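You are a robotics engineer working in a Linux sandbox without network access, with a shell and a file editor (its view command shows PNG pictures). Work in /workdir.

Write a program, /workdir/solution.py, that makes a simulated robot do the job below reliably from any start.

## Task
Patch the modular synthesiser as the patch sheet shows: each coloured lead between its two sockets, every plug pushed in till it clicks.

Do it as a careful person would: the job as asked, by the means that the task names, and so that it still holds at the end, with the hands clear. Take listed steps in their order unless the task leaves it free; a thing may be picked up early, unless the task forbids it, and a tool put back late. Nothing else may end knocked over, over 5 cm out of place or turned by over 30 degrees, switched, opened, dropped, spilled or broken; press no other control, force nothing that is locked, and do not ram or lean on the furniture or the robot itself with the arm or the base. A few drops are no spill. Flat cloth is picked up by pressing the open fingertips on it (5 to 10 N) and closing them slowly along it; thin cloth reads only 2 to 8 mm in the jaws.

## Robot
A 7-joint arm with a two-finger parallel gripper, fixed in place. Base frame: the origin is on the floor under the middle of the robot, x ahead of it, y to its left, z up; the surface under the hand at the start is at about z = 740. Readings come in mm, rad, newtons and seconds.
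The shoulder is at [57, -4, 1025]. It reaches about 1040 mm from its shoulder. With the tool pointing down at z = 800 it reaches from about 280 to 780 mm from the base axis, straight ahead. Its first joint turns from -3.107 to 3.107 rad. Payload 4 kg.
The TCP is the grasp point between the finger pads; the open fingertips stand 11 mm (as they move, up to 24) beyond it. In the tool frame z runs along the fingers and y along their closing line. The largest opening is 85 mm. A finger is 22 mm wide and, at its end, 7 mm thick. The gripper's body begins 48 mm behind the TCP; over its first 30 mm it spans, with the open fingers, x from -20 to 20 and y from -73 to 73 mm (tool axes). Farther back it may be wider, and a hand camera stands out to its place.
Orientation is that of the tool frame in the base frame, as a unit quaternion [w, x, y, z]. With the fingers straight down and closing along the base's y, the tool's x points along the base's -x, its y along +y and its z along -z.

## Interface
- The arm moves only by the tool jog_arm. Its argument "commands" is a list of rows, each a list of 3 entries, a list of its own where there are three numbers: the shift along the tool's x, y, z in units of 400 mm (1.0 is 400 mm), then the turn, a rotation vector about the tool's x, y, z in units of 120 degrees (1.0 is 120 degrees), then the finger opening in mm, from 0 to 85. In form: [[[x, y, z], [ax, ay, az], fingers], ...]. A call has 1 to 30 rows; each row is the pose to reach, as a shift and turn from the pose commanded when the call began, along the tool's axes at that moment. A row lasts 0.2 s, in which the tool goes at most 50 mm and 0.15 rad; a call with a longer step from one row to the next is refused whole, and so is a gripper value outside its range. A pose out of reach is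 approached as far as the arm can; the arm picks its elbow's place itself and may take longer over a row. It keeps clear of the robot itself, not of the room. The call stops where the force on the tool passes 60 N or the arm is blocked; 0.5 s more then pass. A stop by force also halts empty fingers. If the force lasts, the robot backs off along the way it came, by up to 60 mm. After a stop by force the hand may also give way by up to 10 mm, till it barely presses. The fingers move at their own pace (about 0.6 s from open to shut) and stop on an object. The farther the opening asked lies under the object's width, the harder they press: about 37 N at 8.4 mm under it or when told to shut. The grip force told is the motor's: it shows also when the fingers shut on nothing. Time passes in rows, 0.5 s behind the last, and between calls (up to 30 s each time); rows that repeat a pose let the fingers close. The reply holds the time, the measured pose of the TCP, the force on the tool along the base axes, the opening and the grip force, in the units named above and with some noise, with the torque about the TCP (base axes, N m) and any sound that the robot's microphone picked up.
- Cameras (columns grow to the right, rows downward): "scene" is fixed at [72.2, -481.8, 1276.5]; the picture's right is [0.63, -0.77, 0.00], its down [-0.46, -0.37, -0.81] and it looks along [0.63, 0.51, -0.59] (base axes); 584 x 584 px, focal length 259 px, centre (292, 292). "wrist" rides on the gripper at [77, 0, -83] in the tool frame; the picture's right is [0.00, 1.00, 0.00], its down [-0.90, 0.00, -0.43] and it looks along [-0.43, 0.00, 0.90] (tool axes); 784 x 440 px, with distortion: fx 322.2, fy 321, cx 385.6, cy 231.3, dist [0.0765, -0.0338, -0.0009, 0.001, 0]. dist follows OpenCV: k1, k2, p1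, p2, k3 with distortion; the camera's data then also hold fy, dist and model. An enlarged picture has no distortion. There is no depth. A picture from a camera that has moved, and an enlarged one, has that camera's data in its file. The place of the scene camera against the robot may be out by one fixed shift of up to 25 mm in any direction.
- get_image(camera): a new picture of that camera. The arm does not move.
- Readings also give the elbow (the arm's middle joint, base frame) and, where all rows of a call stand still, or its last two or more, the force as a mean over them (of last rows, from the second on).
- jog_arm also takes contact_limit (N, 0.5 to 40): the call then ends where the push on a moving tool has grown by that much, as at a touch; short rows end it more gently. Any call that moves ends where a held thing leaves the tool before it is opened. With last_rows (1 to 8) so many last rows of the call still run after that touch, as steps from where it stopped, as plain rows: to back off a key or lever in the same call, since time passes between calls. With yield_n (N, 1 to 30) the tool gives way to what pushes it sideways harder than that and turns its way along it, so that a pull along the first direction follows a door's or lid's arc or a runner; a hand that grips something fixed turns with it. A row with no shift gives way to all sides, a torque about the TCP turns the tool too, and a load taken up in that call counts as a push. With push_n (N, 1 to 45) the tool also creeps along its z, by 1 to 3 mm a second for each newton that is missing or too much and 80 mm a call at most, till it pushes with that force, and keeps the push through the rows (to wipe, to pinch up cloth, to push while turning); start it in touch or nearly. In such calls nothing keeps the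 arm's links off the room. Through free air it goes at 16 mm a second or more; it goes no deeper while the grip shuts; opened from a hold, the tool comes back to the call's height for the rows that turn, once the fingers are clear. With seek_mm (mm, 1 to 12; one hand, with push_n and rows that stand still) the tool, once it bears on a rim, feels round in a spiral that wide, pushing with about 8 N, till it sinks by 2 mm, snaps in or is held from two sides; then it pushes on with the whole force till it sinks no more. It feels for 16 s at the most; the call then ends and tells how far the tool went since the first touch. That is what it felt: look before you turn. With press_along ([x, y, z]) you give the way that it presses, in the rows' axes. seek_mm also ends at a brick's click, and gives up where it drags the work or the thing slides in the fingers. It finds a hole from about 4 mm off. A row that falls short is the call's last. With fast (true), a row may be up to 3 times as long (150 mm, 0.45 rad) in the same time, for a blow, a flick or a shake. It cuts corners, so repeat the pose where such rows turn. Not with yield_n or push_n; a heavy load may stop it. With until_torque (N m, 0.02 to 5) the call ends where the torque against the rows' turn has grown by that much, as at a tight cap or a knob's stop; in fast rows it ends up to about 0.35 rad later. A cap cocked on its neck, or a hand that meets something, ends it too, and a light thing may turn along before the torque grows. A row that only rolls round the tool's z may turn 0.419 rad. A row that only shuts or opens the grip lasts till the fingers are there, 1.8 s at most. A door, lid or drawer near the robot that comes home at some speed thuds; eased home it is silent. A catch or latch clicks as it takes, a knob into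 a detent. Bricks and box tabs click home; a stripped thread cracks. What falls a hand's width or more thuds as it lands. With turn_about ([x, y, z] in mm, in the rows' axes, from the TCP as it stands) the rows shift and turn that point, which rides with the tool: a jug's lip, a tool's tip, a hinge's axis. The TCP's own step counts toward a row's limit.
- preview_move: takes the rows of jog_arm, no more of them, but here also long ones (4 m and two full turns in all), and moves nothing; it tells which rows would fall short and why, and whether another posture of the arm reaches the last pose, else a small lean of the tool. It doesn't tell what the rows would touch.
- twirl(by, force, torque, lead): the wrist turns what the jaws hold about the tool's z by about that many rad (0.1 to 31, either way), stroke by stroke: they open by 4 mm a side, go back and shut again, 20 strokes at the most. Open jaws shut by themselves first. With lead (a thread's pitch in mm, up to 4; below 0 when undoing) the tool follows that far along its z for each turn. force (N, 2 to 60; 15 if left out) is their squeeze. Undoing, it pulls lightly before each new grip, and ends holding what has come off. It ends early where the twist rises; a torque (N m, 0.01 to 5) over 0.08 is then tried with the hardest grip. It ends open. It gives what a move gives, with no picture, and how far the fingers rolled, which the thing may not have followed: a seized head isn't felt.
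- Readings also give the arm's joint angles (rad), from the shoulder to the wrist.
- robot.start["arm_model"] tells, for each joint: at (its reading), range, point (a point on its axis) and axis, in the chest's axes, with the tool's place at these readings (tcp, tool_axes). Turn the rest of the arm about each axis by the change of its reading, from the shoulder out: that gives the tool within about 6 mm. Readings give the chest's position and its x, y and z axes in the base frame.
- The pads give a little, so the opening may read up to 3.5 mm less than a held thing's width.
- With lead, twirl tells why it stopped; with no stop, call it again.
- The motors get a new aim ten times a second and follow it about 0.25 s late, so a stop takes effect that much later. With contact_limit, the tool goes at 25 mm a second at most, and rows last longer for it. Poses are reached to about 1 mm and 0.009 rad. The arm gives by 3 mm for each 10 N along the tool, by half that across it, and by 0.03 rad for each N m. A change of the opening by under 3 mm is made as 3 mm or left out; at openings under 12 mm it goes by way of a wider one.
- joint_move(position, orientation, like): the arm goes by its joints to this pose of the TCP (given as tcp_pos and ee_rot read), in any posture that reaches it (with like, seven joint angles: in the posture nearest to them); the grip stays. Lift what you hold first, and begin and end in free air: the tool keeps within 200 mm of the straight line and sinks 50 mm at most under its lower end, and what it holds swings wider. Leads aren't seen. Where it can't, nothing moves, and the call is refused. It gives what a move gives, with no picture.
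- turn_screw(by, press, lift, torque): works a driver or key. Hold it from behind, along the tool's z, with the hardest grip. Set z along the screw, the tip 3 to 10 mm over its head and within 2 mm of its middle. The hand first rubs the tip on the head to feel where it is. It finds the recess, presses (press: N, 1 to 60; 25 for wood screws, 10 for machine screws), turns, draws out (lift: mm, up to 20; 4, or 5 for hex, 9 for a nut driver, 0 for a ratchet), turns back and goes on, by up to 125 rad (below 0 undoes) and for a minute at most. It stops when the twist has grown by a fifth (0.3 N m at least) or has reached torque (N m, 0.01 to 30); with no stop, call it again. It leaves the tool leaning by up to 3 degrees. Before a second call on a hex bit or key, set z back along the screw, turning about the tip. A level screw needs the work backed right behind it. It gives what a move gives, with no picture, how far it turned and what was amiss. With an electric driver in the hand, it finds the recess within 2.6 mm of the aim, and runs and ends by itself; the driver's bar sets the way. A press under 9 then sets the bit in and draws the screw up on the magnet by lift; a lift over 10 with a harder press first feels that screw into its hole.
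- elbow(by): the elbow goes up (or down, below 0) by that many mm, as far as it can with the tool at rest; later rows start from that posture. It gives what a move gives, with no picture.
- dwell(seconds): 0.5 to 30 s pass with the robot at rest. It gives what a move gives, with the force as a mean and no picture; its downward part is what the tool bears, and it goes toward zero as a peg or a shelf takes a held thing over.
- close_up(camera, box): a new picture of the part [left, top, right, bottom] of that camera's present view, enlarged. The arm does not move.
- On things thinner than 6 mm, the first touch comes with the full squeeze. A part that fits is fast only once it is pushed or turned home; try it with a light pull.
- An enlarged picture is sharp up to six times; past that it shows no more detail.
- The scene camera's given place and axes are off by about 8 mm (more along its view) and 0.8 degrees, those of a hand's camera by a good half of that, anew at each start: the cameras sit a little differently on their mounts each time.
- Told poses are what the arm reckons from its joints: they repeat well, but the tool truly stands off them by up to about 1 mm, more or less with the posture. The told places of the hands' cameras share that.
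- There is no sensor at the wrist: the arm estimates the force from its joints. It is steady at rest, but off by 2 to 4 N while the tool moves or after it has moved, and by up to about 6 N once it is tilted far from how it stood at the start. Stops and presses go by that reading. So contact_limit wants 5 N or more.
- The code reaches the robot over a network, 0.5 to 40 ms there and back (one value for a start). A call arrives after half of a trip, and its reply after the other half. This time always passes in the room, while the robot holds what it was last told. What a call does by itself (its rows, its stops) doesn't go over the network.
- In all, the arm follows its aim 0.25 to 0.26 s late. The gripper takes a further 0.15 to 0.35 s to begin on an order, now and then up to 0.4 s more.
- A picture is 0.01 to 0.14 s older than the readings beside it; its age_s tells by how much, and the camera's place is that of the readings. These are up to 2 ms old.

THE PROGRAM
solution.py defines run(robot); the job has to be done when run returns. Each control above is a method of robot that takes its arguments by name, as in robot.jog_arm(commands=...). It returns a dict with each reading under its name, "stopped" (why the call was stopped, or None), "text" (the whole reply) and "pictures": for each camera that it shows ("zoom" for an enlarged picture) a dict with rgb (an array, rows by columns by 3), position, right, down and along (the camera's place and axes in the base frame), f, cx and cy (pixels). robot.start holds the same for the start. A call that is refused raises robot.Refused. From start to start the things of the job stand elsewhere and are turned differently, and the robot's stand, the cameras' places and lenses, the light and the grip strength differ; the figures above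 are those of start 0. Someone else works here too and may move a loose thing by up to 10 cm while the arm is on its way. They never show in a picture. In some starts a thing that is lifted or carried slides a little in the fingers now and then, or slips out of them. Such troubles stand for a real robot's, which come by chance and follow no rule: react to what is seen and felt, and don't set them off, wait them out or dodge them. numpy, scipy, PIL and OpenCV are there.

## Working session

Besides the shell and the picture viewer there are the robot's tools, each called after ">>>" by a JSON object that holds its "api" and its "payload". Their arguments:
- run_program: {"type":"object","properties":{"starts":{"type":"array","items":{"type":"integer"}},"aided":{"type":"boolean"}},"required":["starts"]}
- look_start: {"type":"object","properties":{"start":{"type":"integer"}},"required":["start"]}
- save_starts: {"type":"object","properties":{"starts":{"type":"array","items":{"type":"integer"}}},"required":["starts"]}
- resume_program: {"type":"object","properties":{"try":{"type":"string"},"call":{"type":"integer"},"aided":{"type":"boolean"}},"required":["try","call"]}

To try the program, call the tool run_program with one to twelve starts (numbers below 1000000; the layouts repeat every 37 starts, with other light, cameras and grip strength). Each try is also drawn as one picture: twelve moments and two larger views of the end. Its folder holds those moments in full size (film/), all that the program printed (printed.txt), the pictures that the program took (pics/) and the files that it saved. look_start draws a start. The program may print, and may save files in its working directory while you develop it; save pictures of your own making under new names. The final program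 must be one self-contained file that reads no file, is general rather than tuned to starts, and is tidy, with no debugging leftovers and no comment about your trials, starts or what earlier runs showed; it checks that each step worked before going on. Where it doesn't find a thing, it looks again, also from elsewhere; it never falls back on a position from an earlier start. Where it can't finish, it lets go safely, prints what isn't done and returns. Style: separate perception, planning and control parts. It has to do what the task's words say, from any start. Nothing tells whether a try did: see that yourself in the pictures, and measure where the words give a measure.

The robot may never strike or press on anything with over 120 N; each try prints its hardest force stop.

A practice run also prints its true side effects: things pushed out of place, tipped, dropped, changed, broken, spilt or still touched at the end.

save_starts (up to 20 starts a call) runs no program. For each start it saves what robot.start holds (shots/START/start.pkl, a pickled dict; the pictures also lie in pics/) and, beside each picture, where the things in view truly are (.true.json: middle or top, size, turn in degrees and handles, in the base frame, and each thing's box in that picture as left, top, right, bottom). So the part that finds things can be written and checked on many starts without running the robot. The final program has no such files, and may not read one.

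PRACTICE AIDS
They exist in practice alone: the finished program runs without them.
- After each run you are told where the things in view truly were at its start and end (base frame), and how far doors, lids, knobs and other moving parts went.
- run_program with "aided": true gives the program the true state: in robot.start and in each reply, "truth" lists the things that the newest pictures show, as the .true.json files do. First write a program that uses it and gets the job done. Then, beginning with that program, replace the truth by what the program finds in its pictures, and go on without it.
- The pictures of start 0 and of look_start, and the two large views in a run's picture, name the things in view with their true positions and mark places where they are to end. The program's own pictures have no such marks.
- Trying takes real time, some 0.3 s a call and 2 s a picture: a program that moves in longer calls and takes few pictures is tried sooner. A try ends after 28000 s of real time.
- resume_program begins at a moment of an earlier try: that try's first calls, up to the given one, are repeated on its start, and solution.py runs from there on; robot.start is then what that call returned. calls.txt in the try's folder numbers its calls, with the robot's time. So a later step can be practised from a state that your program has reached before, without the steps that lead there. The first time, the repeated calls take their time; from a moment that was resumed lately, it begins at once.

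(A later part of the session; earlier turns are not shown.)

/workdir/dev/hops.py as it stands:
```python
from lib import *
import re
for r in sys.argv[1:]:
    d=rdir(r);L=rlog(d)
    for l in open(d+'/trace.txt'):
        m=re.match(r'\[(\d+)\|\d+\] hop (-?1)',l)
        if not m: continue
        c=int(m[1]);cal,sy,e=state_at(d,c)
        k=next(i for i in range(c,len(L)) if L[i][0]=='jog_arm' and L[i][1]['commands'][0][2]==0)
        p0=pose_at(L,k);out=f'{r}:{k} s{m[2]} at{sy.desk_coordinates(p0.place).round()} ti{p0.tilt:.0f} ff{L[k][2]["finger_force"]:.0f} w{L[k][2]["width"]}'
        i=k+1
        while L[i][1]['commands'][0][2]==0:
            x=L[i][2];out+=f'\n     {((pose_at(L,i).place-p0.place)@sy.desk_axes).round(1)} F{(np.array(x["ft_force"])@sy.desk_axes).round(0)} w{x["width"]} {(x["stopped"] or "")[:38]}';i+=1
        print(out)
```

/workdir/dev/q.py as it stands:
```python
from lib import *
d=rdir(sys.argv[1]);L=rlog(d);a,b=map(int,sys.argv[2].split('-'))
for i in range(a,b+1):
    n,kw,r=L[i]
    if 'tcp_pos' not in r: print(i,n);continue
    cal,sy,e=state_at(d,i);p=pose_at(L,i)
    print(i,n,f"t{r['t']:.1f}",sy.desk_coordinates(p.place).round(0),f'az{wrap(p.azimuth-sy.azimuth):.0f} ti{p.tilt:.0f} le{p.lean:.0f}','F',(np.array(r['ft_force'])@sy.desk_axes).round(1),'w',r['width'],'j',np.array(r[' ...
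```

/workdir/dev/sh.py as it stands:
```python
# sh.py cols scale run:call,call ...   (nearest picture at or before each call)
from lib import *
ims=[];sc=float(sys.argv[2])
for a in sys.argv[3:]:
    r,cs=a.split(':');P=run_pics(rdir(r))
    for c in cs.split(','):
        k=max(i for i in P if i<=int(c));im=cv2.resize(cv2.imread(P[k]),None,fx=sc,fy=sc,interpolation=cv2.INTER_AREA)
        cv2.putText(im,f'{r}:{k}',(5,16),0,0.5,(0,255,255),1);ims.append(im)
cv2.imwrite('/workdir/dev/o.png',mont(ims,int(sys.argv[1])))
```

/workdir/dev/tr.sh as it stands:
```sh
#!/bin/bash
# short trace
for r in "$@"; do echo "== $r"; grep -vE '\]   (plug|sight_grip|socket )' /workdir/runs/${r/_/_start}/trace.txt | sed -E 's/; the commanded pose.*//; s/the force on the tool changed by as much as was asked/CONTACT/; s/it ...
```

>>> {"api": "run_program", "payload": {"starts": [114,124,125,126,129,130,138,112,113,116,131,132], "aided": true}}

```text
start 114: the program ran to its end; ended at 1127 s after 434 calls; force stops 0; side effects: none; picture: runs/023_start114/film.png
truly, at the start (base frame, mm): red synthesiser lead middle [680.0, 204.0, 743.0]; red synthesiser plug middle [560.0, 191.0, 747.0], turned -73.0 degrees; red synthesiser plug middle [574.0, 148.0, 747.0], turned -73.0 degrees; yellow synthesiser lead middle [240.0, 710.0, 743.0]; yellow synthesiser plug middle [108.0, 685.0, 747.0], turned -69.0 degrees; yellow synthesiser plug middle [124.0, 642.0, 747.0], turned -69.0 degrees; blue synthesiser lead middle [410.0, 376.0, 743.0]; blue synthesiser plug middle [407.0, 255.0, 747.0], turned 10.0 degrees; blue synthesiser plug middle [452.0, 263.0, 747.0], turned 10.0 degrees; green synthesiser lead middle [322.0, 526.0, 743.0]; green synthesiser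 plug middle [217.0, 467.0, 747.0], turned -50.0 degrees; green synthesiser plug middle [246.0, 432.0, 747.0], turned -50.0 degrees; purple synthesiser lead middle [844.0, 129.0, 743.0]; purple synthesiser plug middle [723.0, 122.0, 747.0], turned -76.0 degrees; purple synthesiser plug middle [734.0, 78.0, 747.0], turned -76.0 degrees
truly, at the end (base frame, mm): red synthesiser lead middle [332.0, 454.0, 827.0]; red synthesiser plug middle [454.0, 492.0, 800.0], turned 143.0 degrees; red synthesiser plug middle [342.0, 582.0, 800.0], turned 169.0 degrees; yellow synthesiser lead middle [392.0, 417.0, 826.0]; yellow synthesiser plug middle [370.0, 559.0, 800.0], turned 112.0 degrees; yellow synthesiser plug middle [538.0, 424.0, 800.0], turned 138.0 degrees; blue synthesiser lead middle [374.0, 418.0, 826.0]; blue synthesiser plug middle [482.0, 469.0, 800.0], turned 111.0 degrees; blue synthesiser plug middle [426.0, 515.0, 800.0], turned 141.0 degrees; green synthesiser lead middle [480.0, 334.0, 820.0]; green synthesiser plug middle [594.0, 379.0, 800.0], turned 110.0 degrees; green synthesiser plug middle [510.0, 447.0, 800.0], turned 145.0 degrees; purple synthesiser lead middle [524.0, 295.0, 830.0]; purple synthesiser plug middle [622.0, 357.0, 800.0], turned 111.0 degrees; purple synthesiser plug middle [566.0, 402.0, 800.0], turned 147.0 degrees; modular synthesiser middle [538.0, 510.0, 804.0], turned -39.0 degrees
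[434|1127] Patched: red 1 to 5, yellow 2 to 8, blue 4 to 6, green 7 to 10, purple 9 to 11 | setbacks 0 | real 1436

start 124: the program ran to its end; ended at 1322 s after 441 calls; force stops 0; side effects: none; picture: runs/023_start124/film.png
truly, at the start (base frame, mm): red synthesiser lead middle [472.0, -318.0, 743.0]; red synthesiser plug middle [353.0, -306.0, 747.0], turned -84.0 degrees; red synthesiser plug middle [357.0, -352.0, 747.0], turned -84.0 degrees; yellow synthesiser lead middle [530.0, 324.0, 743.0]; yellow synthesiser plug middle [414.0, 394.0, 747.0], turned -112.0 degrees; yellow synthesiser plug middle [397.0, 352.0, 747.0], turned -112.0 degrees; blue synthesiser lead middle [356.0, -56.0, 743.0]; blue synthesiser plug middle [287.0, -155.0, 747.0], turned -24.0 degrees; blue synthesiser plug middle [329.0, -173.0, 747.0], turned -24.0 degrees; green synthesiser lead middle [455.0, 157.0, 743.0]; green synthesiser plug middle [347.0, 210.0, 747.0], turned -105.0 degrees; green synthesiser plug middle [335.0, 165.0, 747.0], turned -105.0 degrees; purple synthesiser lead middle [517.0, -472.0, 743.0]; purple synthesiser plug middle [397.0, -454.0, 747.0], turned -88.0 degrees; purple synthesiser plug middle [399.0, -500.0, 747.0], turned -88.0 degrees; modular synthesiser middle [529.0, -55.0, 804.0], turned -99.0 degrees
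truly, at the end (base frame, mm): red synthesiser lead middle [414.0, 111.0, 821.0]; red synthesiser plug middle [499.0, 20.0, 800.0], turned 82.0 degrees; red synthesiser plug middle [535.0, 159.0, 800.0], turned 107.0 degrees; yellow synthesiser lead middle [409.0, 43.0, 829.0]; yellow synthesiser plug middle [526.0, 124.0, 800.0], turned 83.0 degrees; yellow synthesiser plug middle [471.0, -84.0, 800.0], turned 106.0 degrees; blue synthesiser lead middle [402.0, 37.0, 785.0]; blue synthesiser plug middle [490.0, -15.0, 800.0], turned 82.0 degrees; blue synthesiser plug middle [508.0, 55.0, 800.0], turned 105.0 degrees; green synthesiser lead middle [375.0, -99.0, 824.0]; green synthesiser plug middle [481.0, -50.0, 800.0], turned 84.0 degrees; green synthesiser plug middle [453.0, -154.0, 800.0], turned 86.0 degrees; purple synthesiser lead middle [348.0, -125.0, 831.0]; purple synthesiser plug middle [444.0, -189.0, 800.0], turned 48.0 degrees; purple synthesiser plug middle [462.0, -119.0, 800.0], turned 83.0 degrees; modular synthesiser middle [550.0, -49.0, 804.0], turned -105.0 degrees
[441|1322] Patched: red 1 to 5, yellow 2 to 8, blue 4 to 6, green 7 to 10, purple 9 to 11 | setbacks 1 | real 1718

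start 125: the program ran to its end; ended at 1627 s after 634 calls; force stops 0; side effects: none; picture: runs/023_start125/film.png
truly, at the start (base frame, mm): red synthesiser lead middle [432.0, 294.0, 743.0]; red synthesiser plug middle [337.0, 221.0, 747.0], turned -41.0 degrees; red synthesiser plug middle [372.0, 191.0, 747.0], turned -41.0 degrees; yellow synthesiser lead middle [40.0, 786.0, 743.0]; yellow synthesiser plug middle [-86.0, 736.0, 747.0], turned -59.0 degrees; yellow synthesiser plug middle [-62.0, 697.0, 747.0], turned -59.0 degrees; blue synthesiser lead middle [156.0, 403.0, 743.0]; blue synthesiser plug middle [247.0, 324.0, 747.0], turned 60.0 degrees; blue synthesiser plug middle [270.0, 363.0, 747.0], turned 60.0 degrees; green synthesiser lead middle [202.0, 710.0, 743.0]; green synthesiser plug middle [83.0, 690.0, 747.0], turned -70.0 degrees; green synthesiser plug middle [99.0, 647.0, 747.0], turned -70.0 degrees; purple synthesiser lead middle [634.0, 294.0, 743.0]; purple synthesiser plug middle [591.0, 181.0, 747.0], turned -10.0 degrees; purple synthesiser plug middle [636.0, 173.0, 747.0], turned -10.0 degrees; modular synthesiser middle [330.0, 484.0, 804.0], turned -43.0 degrees
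truly, at the end (base frame, mm): red synthesiser lead middle [149.0, 449.0, 828.0]; red synthesiser plug middle [153.0, 563.0, 800.0], turned 136.0 degrees; red synthesiser plug middle [266.0, 475.0, 800.0], turned 139.0 degrees; yellow synthesiser lead middle [203.0, 388.0, 828.0]; yellow synthesiser plug middle [181.0, 541.0, 801.0], turned 115.0 degrees; yellow synthesiser plug middle [352.0, 409.0, 800.0], turned 151.0 degrees; blue synthesiser lead middle [199.0, 390.0, 824.0]; blue synthesiser plug middle [295.0, 453.0, 800.0], turned 145.0 degrees; blue synthesiser plug middle [238.0, 497.0, 800.0], turned 172.0 degrees; green synthesiser lead middle [302.0, 311.0, 827.0]; green synthesiser plug middle [409.0, 365.0, 800.0], turned 129.0 degrees; green synthesiser plug middle [323.0, 431.0, 800.0], turned 151.0 degrees; purple synthesiser lead middle [342.0, 278.0, 833.0]; purple synthesiser plug middle [437.0, 343.0, 800.0], turned 130.0 degrees; purple synthesiser plug middle [380.0, 387.0, 800.0], turned 148.0 degrees; modular synthesiser middle [350.0, 495.0, 804.0], turned -38.0 degrees
[634|1626] Patched: red 1 to 5, yellow 2 to 8, blue 4 to 6, green 7 to 10, purple 9 to 11 | setbacks 5 | real 2427

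start 126: the program ran to its end; ended at 1969 s after 729 calls; force stops 0; side effects: none; picture: runs/023_start126/film.png
truly, at the start (base frame, mm): red synthesiser lead middle [664.0, 218.0, 746.0]; red synthesiser plug middle [548.0, 177.0, 747.0], turned -60.0 degrees; red synthesiser plug middle [581.0, 134.0, 747.0], turned -55.0 degrees; yellow synthesiser lead middle [84.0, 689.0, 743.0]; blue synthesiser lead middle [170.0, 346.0, 743.0]; blue synthesiser plug middle [285.0, 312.0, 747.0], turned 84.0 degrees; blue synthesiser plug middle [290.0, 357.0, 747.0], turned 84.0 degrees; green synthesiser lead middle [218.0, 524.0, 743.0]; purple synthesiser lead middle [657.0, 191.0, 744.0]; purple synthesiser plug middle [612.0, 80.0, 747.0], turned -12.0 degrees; purple synthesiser plug middle [651.0, 72.0, 747.0], turned -10.0 degrees; modular synthesiser middle [427.0, 433.0, 804.0], turned -47.0 degrees
truly, at the end (base frame, mm): red synthesiser lead middle [664.0, 218.0, 746.0]; red synthesiser plug middle [548.0, 177.0, 748.0], turned -60.0 degrees; red synthesiser plug middle [581.0, 134.0, 747.0], turned -55.0 degrees; yellow synthesiser lead middle [205.0, 414.0, 777.0]; yellow synthesiser plug middle [348.0, 309.0, 748.0], turned 57.0 degrees; yellow synthesiser plug middle [271.0, 534.0, 810.0], turned 138.0 degrees; blue synthesiser lead middle [255.0, 385.0, 845.0]; blue synthesiser plug middle [363.0, 423.0, 810.0], turned 100.0 degrees; blue synthesiser plug middle [317.0, 479.0, 810.0], turned 125.0 degrees; green synthesiser lead middle [171.0, 606.0, 745.0]; green synthesiser plug middle [-11.0, 662.0, 748.0], turned -129.0 degrees; green synthesiser plug middle [292.0, 482.0, 747.0], turned 8.0 degrees; purple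 synthesiser lead middle [657.0, 191.0, 744.0]; purple synthesiser plug middle [612.0, 80.0, 747.0], turned -12.0 degrees; purple synthesiser plug middle [651.0, 72.0, 747.0], turned -10.0 degrees; modular synthesiser middle [426.0, 452.0, 809.0], turned -50.0 degrees
[729|1969] Stopped, as too many steps failed. Not done: red in socket 1, red in socket 5, yellow in socket 2, yellow in socket 8, green in socket 7, green in socket 10, purple in socket 9, purple in socket 11. | setbacks 19 | real 1998

start 129: the program ran to its end; ended at 1574 s after 541 calls; force stops 0; side effects: none; picture: runs/023_start129/film.png
truly, at the start (base frame, mm): red synthesiser lead middle [423.0, -238.0, 743.0]; red synthesiser plug middle [304.0, -229.0, 747.0], turned -83.0 degrees; red synthesiser plug middle [309.0, -274.0, 747.0], turned -83.0 degrees; yellow synthesiser lead middle [552.0, 409.0, 743.0]; yellow synthesiser plug middle [420.0, 381.0, 747.0], turned -68.0 degrees; yellow synthesiser plug middle [437.0, 338.0, 747.0], turned -68.0 degrees; blue synthesiser lead middle [306.0, -27.0, 743.0]; blue synthesiser plug middle [308.0, -148.0, 747.0], turned 12.0 degrees; blue synthesiser plug middle [353.0, -138.0, 747.0], turned 12.0 degrees; green synthesiser lead middle [442.0, 197.0, 743.0]; green synthesiser plug middle [350.0, 223.0, 747.0], turned -123.0 degrees; green synthesiser plug middle [324.0, 185.0, 747.0], turned -123.0 degrees; purple synthesiser lead middle [432.0, -430.0, 743.0]; purple synthesiser plug middle [311.0, -428.0, 747.0], turned -80.0 degrees; purple synthesiser plug middle [320.0, -473.0, 747.0], turned -80.0 degrees; modular synthesiser middle [520.0, -55.0, 804.0], turned -98.0 degrees
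truly, at the end (base frame, mm): red synthesiser lead middle [392.0, 87.0, 819.0]; red synthesiser plug middle [491.0, 134.0, 800.0], turned 74.0 degrees; red synthesiser plug middle [477.0, -9.0, 800.0], turned 108.0 degrees; yellow synthesiser lead middle [385.0, 0.0, 826.0]; yellow synthesiser plug middle [488.0, 98.0, 800.0], turned 85.0 degrees; yellow synthesiser plug middle [467.0, -117.0, 801.0], turned 108.0 degrees; blue synthesiser lead middle [371.0, 5.0, 811.0]; blue synthesiser plug middle [473.0, -45.0, 800.0], turned 55.0 degrees; blue synthesiser plug middle [481.0, 26.0, 800.0], turned 85.0 degrees; green synthesiser lead middle [365.0, -154.0, 812.0]; green synthesiser plug middle [459.0, -189.0, 800.0], turned 76.0 degrees; green synthesiser plug middle [470.0, -81.0, 800.0], turned 77.0 degrees; purple synthesiser lead middle [351.0, -173.0, 830.0]; purple synthesiser plug middle [456.0, -225.0, 800.0], turned 52.0 degrees; purple synthesiser plug middle [463.0, -153.0, 800.0], turned 80.0 degrees; modular synthesiser middle [538.0, -70.0, 804.0], turned -96.0 degrees
[540|1574] Patched: red 1 to 5, yellow 2 to 8, blue 4 to 6, green 7 to 10, purple 9 to 11 | setbacks 2 | real 2123

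start 130: the program ran to its end; ended at 1225 s after 454 calls; force stops 0; side effects: none; picture: runs/023_start130/film.png
truly, at the start (base frame, mm): red synthesiser lead middle [635.0, -193.0, 743.0]; red synthesiser plug middle [515.0, -201.0, 747.0], turned -75.0 degrees; red synthesiser plug middle [527.0, -245.0, 747.0], turned -75.0 degrees; yellow synthesiser lead middle [572.0, 433.0, 743.0]; yellow synthesiser plug middle [437.0, 438.0, 747.0], turned -82.0 degrees; yellow synthesiser plug middle [443.0, 392.0, 747.0], turned -82.0 degrees; blue synthesiser lead middle [504.0, 63.0, 743.0]; blue synthesiser plug middle [438.0, -38.0, 747.0], turned -22.0 degrees; blue synthesiser plug middle [480.0, -55.0, 747.0], turned -22.0 degrees; green synthesiser lead middle [620.0, 229.0, 743.0]; green synthesiser plug middle [500.0, 240.0, 747.0], turned -84.0 degrees; green synthesiser plug middle [505.0, 194.0, 747.0], turned -84.0 degrees; purple synthesiser lead middle [670.0, -430.0, 743.0]; purple synthesiser plug middle [571.0, -361.0, 747.0], turned -114.0 degrees; purple synthesiser plug middle [552.0, -403.0, 747.0], turned -114.0 degrees
truly, at the end (base frame, mm): red synthesiser lead middle [583.0, 221.0, 838.0]; red synthesiser plug middle [650.0, 255.0, 800.0], turned 56.0 degrees; red synthesiser plug middle [637.0, 112.0, 800.0], turned 85.0 degrees; yellow synthesiser lead middle [536.0, 124.0, 828.0]; yellow synthesiser plug middle [647.0, 219.0, 800.0], turned 78.0 degrees; yellow synthesiser plug middle [627.0, 4.0, 800.0], turned 109.0 degrees; blue synthesiser lead middle [528.0, 111.0, 824.0]; blue synthesiser plug middle [634.0, 76.0, 800.0], turned 61.0 degrees; blue synthesiser plug middle [640.0, 147.0,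 800.0], turned 89.0 degrees; green synthesiser lead middle [529.0, 1.0, 818.0]; green synthesiser plug middle [630.0, 40.0, 800.0], turned 93.0 degrees; green synthesiser plug middle [620.0, -68.0, 800.0], turned 149.0 degrees; purple synthesiser lead middle [512.0, -56.0, 829.0]; purple synthesiser plug middle [617.0, -104.0, 800.0], turned 55.0 degrees; purple synthesiser plug middle [624.0, -32.0, 800.0], turned 84.0 degrees; modular synthesiser middle [699.0, 52.0, 804.0], turned -95.0 degrees
[454|1226] Patched: red 1 to 5, yellow 2 to 8, blue 4 to 6, green 7 to 10, purple 9 to 11 | setbacks 0 | real 1623

start 138: the program ran to its end; ended at 2217 s after 689 calls; force stops 0; side effects: none; picture: runs/023_start138/film.png
truly, at the start (base frame, mm): red synthesiser lead middle [583.0, 166.0, 743.0]; red synthesiser plug middle [463.0, 160.0, 747.0], turned -76.0 degrees; red synthesiser plug middle [474.0, 116.0, 747.0], turned -76.0 degrees; yellow synthesiser lead middle [124.0, 642.0, 743.0]; yellow synthesiser plug middle [16.0, 561.0, 747.0], turned -44.0 degrees; yellow synthesiser plug middle [49.0, 529.0, 747.0], turned -44.0 degrees; blue synthesiser lead middle [353.0, 330.0, 743.0]; blue synthesiser plug middle [352.0, 209.0, 747.0], turned 10.0 degrees; blue synthesiser plug middle [397.0, 217.0, 747.0], turned 10.0 degrees; green synthesiser lead middle [250.0, 471.0, 743.0]; green synthesiser plug middle [131.0, 453.0, 747.0], turned -70.0 degrees; green synthesiser plug middle [146.0, 409.0, 747.0], turned -70.0 degrees; purple synthesiser lead middle [807.0, 87.0, 743.0]; purple synthesiser plug middle [699.0, 33.0, 747.0], turned -53.0 degrees; purple synthesiser plug middle [727.0, -4.0, 747.0], turned -53.0 degrees
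truly, at the end (base frame, mm): red synthesiser lead middle [274.0, 413.0, 831.0]; red synthesiser plug middle [265.0, 528.0, 800.0], turned 152.0 degrees; red synthesiser plug middle [383.0, 445.0, 800.0], turned 174.0 degrees; yellow synthesiser lead middle [330.0, 368.0, 831.0]; yellow synthesiser plug middle [295.0, 507.0, 800.0], turned 145.0 degrees; yellow synthesiser plug middle [471.0, 384.0, 800.0], turned 170.0 degrees; blue synthesiser lead middle [308.0, 366.0, 828.0]; blue synthesiser plug middle [412.0, 425.0, 800.0], turned 115.0 degrees; blue synthesiser plug middle [353.0, 466.0, 800.0], turned 150.0 degrees; green synthesiser lead middle [412.0, 300.0, 830.0]; green synthesiser plug middle [530.0, 342.0, 800.0], turned 133.0 degrees; green synthesiser plug middle [442.0, 404.0, 800.0], turned 135.0 degrees; purple synthesiser lead middle [473.0, 257.0, 816.0]; purple synthesiser plug middle [501.0, 363.0, 800.0], turned 146.0 degrees; purple synthesiser plug middle [560.0, 322.0, 800.0], turned -102.0 degrees; modular synthesiser middle [465.0, 469.0, 804.0], turned -35.0 degrees
[687|2217] Patched: red 1 to 5, yellow 2 to 8, blue 4 to 6, green 7 to 10, purple 9 to 11 | setbacks 6 | real 3157

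start 112: the program ran to its end; ended at 1147 s after 419 calls; force stops 0; side effects: none; picture: runs/023_start112/film.png
truly, at the start (base frame, mm): red synthesiser lead middle [529.0, 269.0, 743.0]; red synthesiser plug middle [409.0, 271.0, 747.0], turned -80.0 degrees; red synthesiser plug middle [417.0, 226.0, 747.0], turned -80.0 degrees; yellow synthesiser lead middle [100.0, 750.0, 743.0]; yellow synthesiser plug middle [-35.0, 739.0, 747.0], turned -76.0 degrees; yellow synthesiser plug middle [-24.0, 695.0, 747.0], turned -76.0 degrees; blue synthesiser lead middle [240.0, 495.0, 743.0]; blue synthesiser plug middle [253.0, 375.0, 747.0], turned 17.0 degrees; blue synthesiser plug middle [296.0, 388.0, 747.0], turned 17.0 degrees; green synthesiser lead middle [196.0, 636.0, 743.0]; green synthesiser plug middle [115.0, 546.0, 747.0], turned -31.0 degrees; green synthesiser plug middle [155.0, 523.0, 747.0], turned -31.0 degrees; purple synthesiser lead middle [809.0, 224.0, 743.0]; purple synthesiser plug middle [694.0, 187.0, 747.0], turned -61.0 degrees; purple synthesiser plug middle [716.0, 147.0, 747.0], turned -61.0 degrees
truly, at the end (base frame, mm): red synthesiser lead middle [217.0, 548.0, 830.0]; red synthesiser plug middle [222.0, 605.0, 800.0], turned 107.0 degrees; red synthesiser plug middle [319.0, 499.0, 800.0], turned 139.0 degrees; yellow synthesiser lead middle [251.0, 437.0, 824.0]; yellow synthesiser plug middle [247.0, 578.0, 801.0], turned 106.0 degrees; yellow synthesiser plug middle [392.0, 419.0, 800.0], turned 139.0 degrees; blue synthesiser lead middle [240.0, 430.0, 801.0]; blue synthesiser plug middle [344.0, 472.0, 800.0], turned 108.0 degrees; blue synthesiser plug middle [295.0, 525.0, 800.0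], turned 132.0 degrees; green synthesiser lead middle [352.0, 337.0, 828.0]; green synthesiser plug middle [368.0, 445.0, 800.0], turned 137.0 degrees; green synthesiser plug middle [441.0, 366.0, 800.0], turned 143.0 degrees; purple synthesiser lead middle [360.0, 293.0, 834.0]; purple synthesiser plug middle [466.0, 339.0, 800.0], turned 106.0 degrees; purple synthesiser plug middle [417.0, 392.0, 800.0], turned 138.0 degrees; modular synthesiser middle [405.0, 504.0, 804.0], turned -47.0 degrees
[419|1147] Patched: red 1 to 5, yellow 2 to 8, blue 4 to 6, green 7 to 10, purple 9 to 11 | setbacks 2 | real 1625

start 113: the program ran to its end; ended at 2757 s after 1027 calls; force stops 0; side effects: none; picture: runs/023_start113/film.png
truly, at the start (base frame, mm): red synthesiser lead middle [621.0, 270.0, 743.0]; red synthesiser plug middle [525.0, 198.0, 747.0], turned -42.0 degrees; red synthesiser plug middle [559.0, 167.0, 747.0], turned -42.0 degrees; yellow synthesiser lead middle [153.0, 770.0, 745.0]; yellow synthesiser plug middle [23.0, 694.0, 747.0], turned -54.0 degrees; yellow synthesiser plug middle [88.0, 676.0, 747.0], turned -66.0 degrees; blue synthesiser lead middle [286.0, 508.0, 743.0]; blue synthesiser plug middle [283.0, 387.0, 747.0], turned 10.0 degrees; blue synthesiser plug middle [328.0, 395.0, 747.0], turned 10.0 degrees; green synthesiser lead middle [157.0, 697.0, 743.0]; green synthesiser plug middle [74.0, 611.0, 747.0], turned -36.0 degrees; green synthesiser plug middle [112.0, 586.0, 747.0], turned -32.0 degrees; purple synthesiser lead middle [740.0, 219.0, 743.0]; purple synthesiser plug middle [699.0, 106.0, 747.0], turned -9.0 degrees; purple synthesiser plug middle [744.0, 99.0, 747.0], turned -9.0 degrees
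truly, at the end (base frame, mm): red synthesiser lead middle [281.0, 292.0, 746.0]; red synthesiser plug middle [286.0, 388.0, 748.0], turned 150.0 degrees; yellow synthesiser lead middle [222.0, 428.0, 834.0]; yellow synthesiser plug middle [354.0, 375.0, 814.0], turned 105.0 degrees; yellow synthesiser plug middle [280.0, 578.0, 814.0], turned 178.0 degrees; blue synthesiser lead middle [217.0, 445.0, 833.0]; blue synthesiser plug middle [329.0, 443.0, 814.0], turned 82.0 degrees; blue synthesiser plug middle [304.0, 510.0, 814.0], turned 108.0 degrees; green synthesiser lead middle [263.0, 329.0, 865.0]; green synthesiser plug middle [378.0, 308.0, 814.0], turned 81.0 degrees; green synthesiser plug middle [342.0, 409.0, 814.0], turned 106.0 degrees; purple synthesiser lead middle [286.0, 271.0, 859.0]; purple synthesiser plug middle [366.0, 341.0, 814.0], turned 115.0 degrees; purple synthesiser plug middle [391.0, 274.0, 814.0], turned -138.0 degrees; modular synthesiser middle [398.0, 449.0, 811.0], turned -70.0 degrees
[1027|2757] Stopped, as too many steps failed. Not done: red in socket 1, red in socket 5. | setbacks 23 | real 3835

start 116: the program ran to its end; ended at 802 s after 315 calls; force stops 0; side effects: none; picture: runs/023_start116/film.png
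truly, at the start (base frame, mm): red synthesiser lead middle [504.0, -31.0, 743.0]; red synthesiser plug middle [397.0, -85.0, 747.0], turned -52.0 degrees; red synthesiser plug middle [425.0, -121.0, 747.0], turned -52.0 degrees; yellow synthesiser lead middle [582.0, 484.0, 743.0]; yellow synthesiser plug middle [463.0, 549.0, 747.0], turned -107.0 degrees; yellow synthesiser plug middle [449.0, 506.0, 747.0], turned -108.0 degrees; blue synthesiser lead middle [393.0, 140.0, 743.0]; blue synthesiser plug middle [373.0, 21.0, 747.0], turned 2.0 degrees; blue synthesiser plug middle [419.0, 22.0, 747.0], turned 2.0 degrees; green synthesiser lead middle [624.0, 447.0, 745.0]; green synthesiser plug middle [505.0, 456.0, 747.0], turned -86.0 degrees; green synthesiser plug middle [509.0, 411.0, 747.0], turned -83.0 degrees; purple synthesiser lead middle [530.0, -238.0, 743.0]; purple synthesiser plug middle [411.0, -259.0, 747.0], turned -69.0 degrees; purple synthesiser plug middle [428.0, -302.0, 747.0], turned -69.0 degrees; modular synthesiser middle [621.0, 133.0, 804.0], turned -88.0 degrees
truly, at the end (base frame, mm): red synthesiser lead middle [444.0, 248.0, 827.0]; red synthesiser plug middle [552.0, 184.0, 800.0], turned 95.0 degrees; red synthesiser plug middle [547.0, 328.0, 800.0], turned 121.0 degrees; yellow synthesiser lead middle [460.0, 181.0, 835.0]; yellow synthesiser plug middle [548.0, 292.0, 800.0], turned 92.0 degrees; yellow synthesiser plug middle [557.0, 76.0, 800.0], turned 122.0 degrees; blue synthesiser lead middle [443.0, 175.0, 827.0]; blue synthesiser plug middle [554.0, 148.0, 800.0], turned 98.0 degrees; blue synthesiser plug middle [551.0, 220.0, 800.0], turned 122.0 degrees; green synthesiser lead middle [457.0, 53.0, 823.0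]; green synthesiser plug middle [555.0, 112.0, 800.0], turned 102.0 degrees; green synthesiser plug middle [560.0, 4.0, 800.0], turned 156.0 degrees; purple synthesiser lead middle [450.0, 2.0, 830.0]; purple synthesiser plug middle [561.0, -32.0, 800.0], turned 61.0 degrees; purple synthesiser plug middle [558.0, 40.0, 800.0], turned 98.0 degrees; modular synthesiser middle [621.0, 133.0, 804.0], turned -88.0 degrees
[315|802] Patched: red 1 to 5, yellow 2 to 8, blue 4 to 6, green 7 to 10, purple 9 to 11 | setbacks 0 | real 1158

start 131: the program ran to its end; ended at 909 s after 328 calls; force stops 0; side effects: none; picture: runs/023_start131/film.png
truly, at the start (base frame, mm): red synthesiser lead middle [448.0, -137.0, 743.0]; red synthesiser plug middle [337.0, -91.0, 747.0], turned -102.0 degrees; red synthesiser plug middle [328.0, -135.0, 747.0], turned -102.0 degrees; yellow synthesiser lead middle [514.0, 528.0, 743.0]; yellow synthesiser plug middle [405.0, 608.0, 747.0], turned -117.0 degrees; yellow synthesiser plug middle [384.0, 567.0, 747.0], turned -117.0 degrees; blue synthesiser lead middle [278.0, 217.0, 743.0]; blue synthesiser plug middle [322.0, 105.0, 747.0], turned 33.0 degrees; blue synthesiser plug middle [361.0, 130.0, 747.0], turned 33.0 degrees; green synthesiser lead middle [444.0, 299.0, 743.0]; green synthesiser plug middle [335.0, 352.0, 747.0], turned -105.0 degrees; green synthesiser plug middle [324.0, 307.0, 747.0], turned -105.0 degrees; purple synthesiser lead middle [541.0, -354.0, 743.0]; purple synthesiser plug middle [448.0, -277.0, 747.0], turned -119.0 degrees; purple synthesiser plug middle [426.0, -317.0, 747.0], turned -119.0 degrees
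truly, at the end (base frame, mm): red synthesiser lead middle [418.0, 303.0, 829.0]; red synthesiser plug middle [507.0, 214.0, 800.0], turned 85.0 degrees; red synthesiser plug middle [537.0, 355.0, 800.0], turned 91.0 degrees; yellow synthesiser lead middle [395.0, 233.0, 828.0]; yellow synthesiser plug middle [485.0, 108.0, 800.0], turned 81.0 degrees; yellow synthesiser plug middle [529.0, 319.0, 800.0], turned 109.0 degrees; blue synthesiser lead middle [400.0, 238.0, 822.0]; blue synthesiser plug middle [500.0, 178.0, 800.0], turned 56.0 degrees; blue synthesiser plug middle [515.0, 249.0, 800.0], turned 81.0 degrees; green synthesiser lead middle [382.0, 105.0, 819.0]; green synthesiser plug middle [492.0, 143.0, 800.0], turned 83.0 degrees; green synthesiser plug middle [470.0, 38.0, 800.0], turned 145.0 degrees; purple synthesiser lead middle [378.0, 76.0, 820.0]; purple synthesiser plug middle [478.0, 73.0, 800.0], turned 78.0 degrees; purple synthesiser plug middle [463.0, 2.0, 801.0], turned 145.0 degrees; modular synthesiser middle [561.0, 147.0, 804.0], turned -102.0 degrees
[328|909] Patched: red 1 to 5, yellow 2 to 8, blue 4 to 6, green 7 to 10, purple 9 to 11 | setbacks 0 | real 1147

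start 132: the program ran to its end; ended at 1064 s after 357 calls; force stops 0; side effects: none; picture: runs/023_start132/film.png
truly, at the start (base frame, mm): red synthesiser lead middle [416.0, -360.0, 743.0]; red synthesiser plug middle [327.0, -280.0, 747.0], turned -121.0 degrees; red synthesiser plug middle [303.0, -320.0, 747.0], turned -121.0 degrees; yellow synthesiser lead middle [514.0, 496.0, 743.0]; yellow synthesiser plug middle [382.0, 464.0, 747.0], turned -67.0 degrees; yellow synthesiser plug middle [400.0, 422.0, 747.0], turned -67.0 degrees; blue synthesiser lead middle [458.0, 120.0, 743.0]; blue synthesiser plug middle [402.0, 13.0, 747.0], turned -17.0 degrees; blue synthesiser plug middle [447.0, 0.0, 747.0], turned -17.0 degrees; green synthesiser lead middle [440.0, 259.0, 743.0]; green synthesiser plug middle [334.0, 316.0, 747.0], turned -107.0 degrees; green synthesiser plug middle [320.0, 272.0, 747.0], turned -107.0 degrees; purple synthesiser lead middle [552.0, -417.0, 743.0]; purple synthesiser plug middle [434.0, -390.0, 747.0], turned -92.0 degrees; purple synthesiser plug middle [433.0, -436.0, 747.0], turned -92.0 degrees
truly, at the end (base frame, mm): red synthesiser lead middle [413.0, 99.0, 828.0]; red synthesiser plug middle [515.0, 25.0, 800.0], turned 92.0 degrees; red synthesiser plug middle [521.0, 169.0, 800.0], turned 116.0 degrees; yellow synthesiser lead middle [422.0, 30.0, 836.0]; yellow synthesiser plug middle [519.0, 133.0, 800.0], turned 86.0 degrees; yellow synthesiser plug middle [510.0, -82.0, 800.0], turned 117.0 degrees; blue synthesiser lead middle [410.0, 23.0, 815.0]; blue synthesiser plug middle [513.0, -10.0, 800.0], turned -103.0 degrees; blue synthesiser plug middle [516.0, 61.0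, 800.0], turned 89.0 degrees; green synthesiser lead middle [401.0, -95.0, 828.0]; green synthesiser plug middle [507.0, -154.0, 800.0], turned 61.0 degrees; green synthesiser plug middle [512.0, -47.0, 800.0], turned 94.0 degrees; purple synthesiser lead middle [398.0, -149.0, 830.0]; purple synthesiser plug middle [506.0, -190.0, 800.0], turned 58.0 degrees; purple synthesiser plug middle [509.0, -118.0, 800.0], turned 92.0 degrees; modular synthesiser middle [579.0, -31.0, 804.0], turned -92.0 degrees
[357|1064] Patched: red 1 to 5, yellow 2 to 8, blue 4 to 6, green 7 to 10, purple 9 to 11 | setbacks 1 | real 1384
```

```bash
cd /workdir/dev; ./tr.sh 023_126 | cut -c1-130 | head -60; ./tr.sh 023_113 | cut -c1-130 | head -90
```

```text
== 023_126
[18|56] unhook  green -1
[18|56] make green@[-264 119 7.] az162 tilt0.0 f0 l0 -> [-362 194 7.] turn-23 
[35|101]  ~ CONTACT
[35|101] bring_back
[48|128] unhook  green -1
[48|128] hop -1
[52|140]  ~ CONTACT
[66|170] make blue@[-16 128 7.] az-43 tilt18.0 f0 l0 -> 4 park[160 100.] turn43 bend1 
[94|240] make blue@[ 98 111 7.] az-66 tilt18.0 f0 l0 -> 6 turn66 
[127|319] make green@[-226 196 7.] az-177 tilt18.0 f0 l0 -> 7 park[268 100.] turn177 bend-1 
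[140|360]  ~ CONTACT
[140|360] bring_back
[144|367]  ~ CONTACT
[144|367]   lowered short by 19.3
[144|367] Setback: CONTACT
[156|399] unhook  green -1
[156|399] slide_case -1 
[164|429]  ~ CONTACT
[166|432]  ~ the held thing left the tool
[176|453] make green@[-219 208 7.] az-130 tilt18.0 f0 l0 -> 10 park[376 100.] turn-230 draw[-153 299.] bend-1 
[189|484]  ~ CONTACT
[189|484] bring_back
[192|488] Setback: CONTACT
[202|515] unhook  green -1
[202|515] make green@[-210 224 7.] az-153 tilt14.0 f0 l0 -> [-511 84 7.] turn-102 
[219|564]  ~ CONTACT
[219|564] bring_back
[236|607] make green@[-464 103 7.] az123 tilt18.0 f0 l0 -> 7 park[-232 100.] turn-123 draw[-155 299.] bend-1 
[249|642]  ~ CONTACT
[249|642] bring_back
[252|648]   lowered short by 2.7
[252|648] Setback: CONTACT
[262|670] unhook  green -1
[262|670] hop -1
[266|682]  ~ CONTACT
[288|735] make yellow@[-345 235 7.] az-177 tilt18.0 f0 l0 -> 2 park[148 100.] turn177 bend1 
[314|821]  ~ went: [6.8, 3.1, 2.1] | the held thing left the tool
[315|822] push_home 2
[319|831]  ~ CONTACT
[319|831]   draw_out False
[333|866]   socket_gap 2 yellow 20.8
[333|866]   gaps {4: -1.9, 6: -1.4, 2: 20.8}
[333|866] press_again 2 20.8
[342|896] push_home 2
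[343|898]  ~ heard: snap
[350|911] make yellow@[ 67 117 7.] az-71 tilt18.0 f0 l0 -> 8 turn71 
[360|943] Setback: the yellow plug does not lie as it was seen
[368|959] make yellow@[ 67 117 7.] az-71 tilt18.0 f0 l0 -> 8 turn71 
[374|970] Setback: the yellow plug does not lie as it was seen
[382|987] make yellow@[ 67 117 7.] az-69 tilt0.0 f0 l0 -> [ 64 177 7.] turn0 
[392|1015] Setback: the yellow plug does not lie as it was seen
[400|1031] make yellow@[ 67 116 7.] az-70 tilt18.0 f0 l0 -> 8 turn70 
[410|1066] Setback: the yellow plug does not lie as it was seen
[418|1083] unplug 2 0.4 
[428|1120]   draw_out True
[428|1120] lay_down  2 [-1.4  0 18.8] th22.0 None
[429|1121]  ~ the held thing left the tool
[429|1121] Setback: the held thing left the tool
[447|1164] make green@[-394 121 7.] az116 tilt18.0 f0 l0 -> 7 park[268 100.] turn-116 bend1 
== 023_113
[20|57] make blue@[-25 122 7.] az-118 tilt22.0 f0 l0 -> 4 park[160 100.] turn118 bend1 
[51|154] make blue@[101 104 7.] az-64 tilt18.0 f0 l0 -> 6 turn64 
[74|233]  ~ went: [1.7, 1.9, -1.4]
[75|234] push_home 6
[76|236]  ~ heard: snap
[91|283] make red@[305 71 7.] az-169 tilt18.0 f0 l0 -> 5 park[-304 100.] turn169 draw[535 57.] bend1 
[124|386] make red@[-151 115 7.] az79 tilt27.0 f0 l0 -> 1 turn-79 
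[146|434] lay_down  1 [ 6.8  0.6 15.5] th30.0 None
[146|434] bring_back
[149|442] Setback: the panel is not where it was seen
[163|476] make red@[-148 118 7.] az68 tilt27.0 f0 l0 -> 1 turn-68 
[181|513] lay_down  1 [ 4.6  0.9 14.2] th28.2 None
[183|529] Setback: the panel is not where it was seen
[197|563] make red@[-173 141 7.] az76 tilt27.0 f0 l0 -> 1 turn-76 
[215|602] lay_down  1 [ 5.2  0.7 15.6] th27.8 None
[217|614] Setback: the panel is not where it was seen
[231|651] make red@[-188 115 7.] az64 tilt27.0 f0 l0 -> 1 turn-64 
[247|685] lay_down  1 [ 8 0.6 11 ] th30.9 None
[249|699] Setback: the panel is not where it was seen
[263|733] unplug 5 -1.7 
[269|755]  ~ heard: pop
[269|755]   draw_out True
[269|755] lay_down  5 [-1.4  0 18.8] th22.0 None
[285|805] make yellow@[-378 132 7.] az160 tilt18.0 f0 l0 -> 8 park[364 100.] turn-160 bend1 
[302|850] bring_back
[305|854] Setback: the yellow plug is not held properly
[315|876] make yellow@[-434 173 7.] az176 tilt0.0 f0 l0 -> [-471 220 7.] turn-80 
[336|926]  ~ heard: thud
[343|952] make yellow@[-487 202 7.] az161 tilt14.0 f1 l0 -> [-428 210 7.] turn-40 
[361|1003]  ~ CONTACT
[361|1003]   lowered short by 5.7
[371|1024] make yellow@[-427 204 7.] az166 tilt18.0 f0 l0 -> 8 park[-256 100.] turn-166 bend-1 
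[398|1100] make yellow@[-134 126 7.] az47 tilt27.0 f0 l0 -> 2 turn-47 
[431|1179] make green@[-300 170 7.] az-161 tilt18.0 f0 l0 -> 7 park[268 100.] turn161 bend1 
[460|1261] make green@[195 112 7.] az-65 tilt18.0 f0 l0 -> 10 turn65 
[493|1338] make purple@[431 1 7.] az-136 tilt18.0 f0 l0 -> 9 park[340 100.] turn136 bend-1 
[520|1407] make purple@[191 117 7.] az-79 tilt18.0 f0 l0 -> 11 turn79 
[532|1425] bring_back
[535|1428] Setback: the purple plug is not held properly
[545|1446] make purple@[190 116 7.] az-84 tilt18.0 f0 l0 -> 11 turn84 
[557|1465] bring_back
[560|1468] Setback: the purple plug is not held properly
[570|1487] make purple@[190 116 7.] az-84 tilt0.0 f0 l0 -> [237 152 7.] turn0 
[594|1537] make purple@[234 149 7.] az-91 tilt18.0 f0 l0 -> 11 turn91 
[627|1616] make red@[ 45 133 7.] az-16 tilt27.0 f0 l0 -> 1 park[-448 100.] turn16 bend-1 
[644|1660]  ~ CONTACT
[644|1660] bring_back
[648|1665]  ~ CONTACT
[648|1665]   lowered short by 6.7
[648|1665] Setback: CONTACT
[658|1684]   socket_gap 4 blue 5.1
[662|1693]   socket_gap 6 blue 5.3
[666|1703]   socket_gap 2 yellow 5.0
[670|1712]   socket_gap 7 green 21.2
[670|1712]   gaps {4: 5.1, 6: 5.3, 8: 5.5, 2: 5.0, 7: 21.2, 10: 5.2, 9: 5.1, 11: 5.4}
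[670|1712] press_again 7 21.2
[675|1723] push_home 7
[685|1740]   gaps {4: -0.4, 6: 0.8, 8: 4.2, 2: 0.1, 7: 5.0, 10: 1.4, 9: 0.6, 11: 1.6}
[689|1752] make red@[27 82 7.] az42 tilt22.0 f0 l0 -> 1 park[-448 100.] turn-42 draw[-29 346.] bend1 
[699|1781] Setback: the red plug does not lie as it was seen
[709|1807]   gaps {4: 1.7, 6: 5.5, 8: 1.4, 2: 2.9, 7: 4.4, 10: 4.3, 9: 2.6, 11: 4.9}
[713|1818] make red@[27 83 7.] az42 tilt18.0 f0 l0 -> 5 park[-304 100.] turn-42 draw[-28 347.] bend1 
[719|1828] Setback: the red plug does not lie as it was seen
[727|1846] make red@[ 94 112 7.] az-171 tilt14.0 f0 l0 -> 5 park[-304 100.] turn-189 draw[ 42 378.] bend1 
[735|1873] Setback: the red plug does not lie as it was seen
[741|1891]   gaps {4: -0.6, 6: 1.6, 8: 4.3, 2: 2.3, 7: 2.6, 10: 1.2, 9: 0.9, 11: 1.5}
[749|1921] make red@[27 82 7.] az42 tilt22.0 f0 l0 -> 1 park[-448 100.] turn-42 draw[-30 345.] bend1 
[757|1948] Setback: the red plug does not lie as it was seen
[767|1974]   gaps {4: -0.1, 6: 5.3, 8: 5.9, 2: 2.2, 7: 3.2, 10: 3.3, 9: 2.3, 11: 4.0}
[771|1985] make red@[ 94 113 7.] az-169 tilt14.0 f0 l0 -> 5 park[196 50.] turn-191 draw[ 42 380.] bend1 
[779|2013] Setback: the red plug does not lie as it was seen
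[785|2030]   gaps {4: 1.3, 6: 4.1, 8: 4.8, 2: 2.9, 7: 4.1, 10: 2.0, 9: 2.8, 11: 2.1}
[789|2041] make red@[27 83 7.] az42 tilt22.0 f0 l0 -> 1 park[-448 100.] turn-42 draw[-29 346.] bend1 
[797|2078] Setback: the red plug does not lie as it was seen
[811|2111]   socket_gap 8 yellow 2.5
[815|2122] make red@[ 94 114 7.] az-168 tilt14.0 f0 l0 -> 5 park[-304 100.] turn-192 draw[ 42 380.] bend1 
[823|2150] Setback: the red plug does not lie as it was seen
[829|2168]   gaps {4: 0.6, 6: 3.8, 8: 5.2, 2: 2.9, 7: 3.5, 10: 3.2, 9: 1.9, 11: 2.2}
[833|2179] make red@[27 82 7.] az42 tilt22.0 f0 l0 -> 1 park[52 63.] turn-42 draw[-29 346.] bend1 
[841|2216] Setback: the red plug does not lie as it was seen
[855|2250]   socket_gap 8 yellow 3.2
[855|2250]   gaps {4: 0.2, 6: 3.9, 8: 3.2, 2: 2.5, 7: 4.6, 10: 5.2, 9: 4.9, 11: 4.5}
[859|2261] make red@[27 83 7.] az42 tilt0.0 f0 l0 -> [-200 121 7.] turn0 
[867|2291] Setback: the red plug does not lie as it was seen
[873|2301]   gaps {4: 2.0, 6: 4.4, 8: 4.3, 2: 4.5, 7: 2.2, 10: 4.1, 9: 1.8, 11: 1.6}
[877|2312] make red@[27 83 7.] az39 tilt0.0 f0 l0 -> [-199 122 7.] turn0 
[883|2324] Setback: the red plug does not lie as it was seen
[893|2344]   socket_gap 8 yellow 3.0
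[893|2344]   gaps {4: 0.8, 6: 5.1, 8: 3.0, 2: 2.3, 7: 3.4, 10: 2.7, 9: 3.6, 11: 2.8}
```

```bash
cd /workdir/dev; python3 hops.py 023_114 023_124 023_125 023_126 023_129 023_130 023_138 023_113 | cut -c1-110
```

```text
023_114:61 s-1 at[-223.   27.   58.] ti55 ff45 w13.9
     [ 0.1 -4.5 10.7] F[ -1.  -1. -16.] w13.9 
     [-19.6 -60.8   2.1] F[-3.  2. -2.] w13.9 
023_124:53 s-1 at[-221.   24.   63.] ti42 ff38 w13.9
     [-0.3 -8.6 19.7] F[  4.  -2. -22.] w13.9 
     [-20.4 -60.5   1.1] F[ -3.   0. -15.] w13.9 
023_125:49 s1 at[223.  25.  68.] ti30 ff24 w14.1
     [ 0.5 -8.5 13.5] F[  1.   2. -17.] w14.1 
     [ 18.4 -63.4   3.5] F[ 3. -5. -8.] w14.1 
023_126:53 s-1 at[-223.   27.   57.] ti55 ff24 w14.1
     [-0.1 -5.1 10.8] F[ -3.   4. -14.] w14.1 
     [-18.3 -60.2   5.4] F[ 0. -0.  3.] w14.1 
023_126:267 s-1 at[-223.   27.   58.] ti55 ff23 w14.1
     [ 0.3 -5.8 16.8] F[ -1.   3. -18.] w14.1 
     [-18.3 -63.5  13.5] F[ 0. -1. 11.] w14.1 
023_129:52 s1 at[220.  24.  68.] ti30 ff39 w14.0
     [ 0.1 -8.8 19.2] F[ -4.  -4. -21.] w14.0 
     [ 19.6 -60.9   1. ] F[ -3.  -4. -16.] w14.0 
023_129:149 s1 at[220.  26.  64.] ti42 ff39 w14.0
     [-0.3 -8.  20.1] F[ -3.  -3. -22.] w14.0 
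     [ 20.  -60.7   1.5] F[  1.  -3. -18.] w14.0 
023_130:71 s-1 at[-223.   28.   58.] ti55 ff45 w14.0
     [-0.2 -5.2 13.5] F[ -0.   1. -14.] w14.0 
     [-19.5 -60.9   2. ] F[-2. -2. -5.] w14.0 
023_138:51 s-1 at[-223.   25.   63.] ti42 ff32 w14.0
     [-0.7 -8.  13.6] F[ -2.   2. -19.] w14.0 
     [-13.4 -62.5  29.1] F[ 8. 22. 41.] w14.4 
023_138:192 s-1 at[-223.   26.   63.] ti42 ff32 w14.0
     [ 0.  -3.7  8.6] F[ -3.   1. -19.] w14.0 
     [-19.  -57.6  -1.7] F[ -3.   0. -11.] w14.0 
```

```bash
cd /workdir/dev; ./tr.sh 023_138 | cut -c1-130 | head -40; python3 q.py 023_138 50-56 | cut -c1-220; rm -f o.png; python3 sh.py 3 0.8 023_138:45,58,62,64 023_126:44,58,62,272,276
```

```text
== 023_138
[18|62] unhook  green -1
[18|62] make green@[-287 79 7.] az138 tilt0.0 f0 l0 -> [-457 -50 7.] turn-33 
[32|95]  ~ CONTACT
[32|95]   lowered short by 5.9
[42|137] unhook  green -1
[42|137] hop -1
[50|167]  ~ CONTACT
[64|230] make blue@[ 76 176 7.] az-135 tilt18.0 f0 l0 -> 4 park[160 100.] turn135 bend1 
[95|323] make blue@[ 92 113 7.] az-66 tilt18.0 f0 l0 -> 6 turn66 
[128|408] make green@[-426 34 7.] az94 tilt18.0 f0 l0 -> 7 park[268 100.] turn-94 draw[-292 285.] bend-1 
[145|456]  ~ CONTACT
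[145|456] bring_back
[148|461] Setback: CONTACT
[158|504] unhook  green -1
[158|504] slide_case -1 
[166|533]  ~ CONTACT
[183|600] unhook  green -1
[183|600] hop -1
[191|630]  ~ CONTACT
[204|690] make green@[-67 109 7.] az-113 tilt18.0 f0 l0 -> 10 park[376 100.] turn113 bend1 
[213|714]  ~ CONTACT
[213|714]   lowered short by 17.6
[221|731]  ~ CONTACT
[221|731] bring_back
[224|737] Setback: CONTACT
[234|758] make purple@[459 135 7.] az165 tilt14.0 f0 l0 -> 9 park[340 100.] turn-165 bend-1 
[265|847] make purple@[250 127 7.] az-73 tilt18.0 f0 l0 -> 11 turn73 
[289|905]  ~ went: [8.9, 10.4, -7.2] | sank
[290|906] push_home 11
[294|915]  ~ CONTACT
[294|915]   draw_out False
[304|933]   socket_gap 11 purple 6.1
[304|933]   gaps {4: 0.5, 6: 0.7, 9: -0.9, 11: 6.1}
[304|933] press_again 11 6.1
[313|964] push_home 11
[314|966]  ~ heard: snap
[325|1011] make green@[-368 77 7.] az74 tilt18.0 f0 l0 -> 10 park[-124 100.] turn-74 draw[-240 325.] bend1 
[353|1106] make green@[-136 67 7.] az54 tilt18.0 f0 l0 -> 7 turn-54 
[390|1220] slide_case -1 
50 jog_arm t166.6 [-223.   25.   63.] az-0 ti42 le0 F [-1.3 -1.8  2.1] w 24.0 j [ 1.17  0.72 -0.23  2.35  2.68  0.71  0.26] {'contact_limit': 6} 11 stopped in row 9: the force on the tool changed by as much a
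51 jog_arm t167.9 [-223.   25.   63.] az-0 ti42 le0 F [-0.6 -1.1  3.3] w 14.0 j [ 1.17  0.72 -0.23  2.35  2.68  0.71  0.26] {} 2 
52 jog_arm t169.7 [-224.   17.   77.] az0 ti34 le0 F [ -1.6   1.8 -18.6] w 14.0 j [ 1.24  0.61 -0.1   2.21  2.52  0.31  0.43] {} 6 
53 jog_arm t172.9 [-236.  -37.   92.] az-9 ti46 le-1 F [ 7.7 22.3 40.6] w 14.4 j [ 1.43  0.7  -0.02  2.14  2.36  0.55  0.34] {} 13 
54 jog_arm t175.1 [-238.  -39.   69.] az-8 ti43 le-0 F [3.6 4.7 4.9] w 28.0 j [ 1.39  0.74 -0.04  2.11  2.39  0.53  0.32] {} 2 
55 jog_arm t177.4 [-243.  -24.   95.] az-8 ti42 le-0 F [0.1 0.8 0.9] w 24.4 j [1.44 0.65 0.01 2.13 2.29 0.44 0.41] {} 5 
56 jog_arm t178.3 [-240.  -27.  102.] az-9 ti43 le0 F [ 0.7 -0.4  0. ] w 24.4 j [ 1.43  0.64 -0.01  2.14  2.31  0.47  0.39] {} 2 
```

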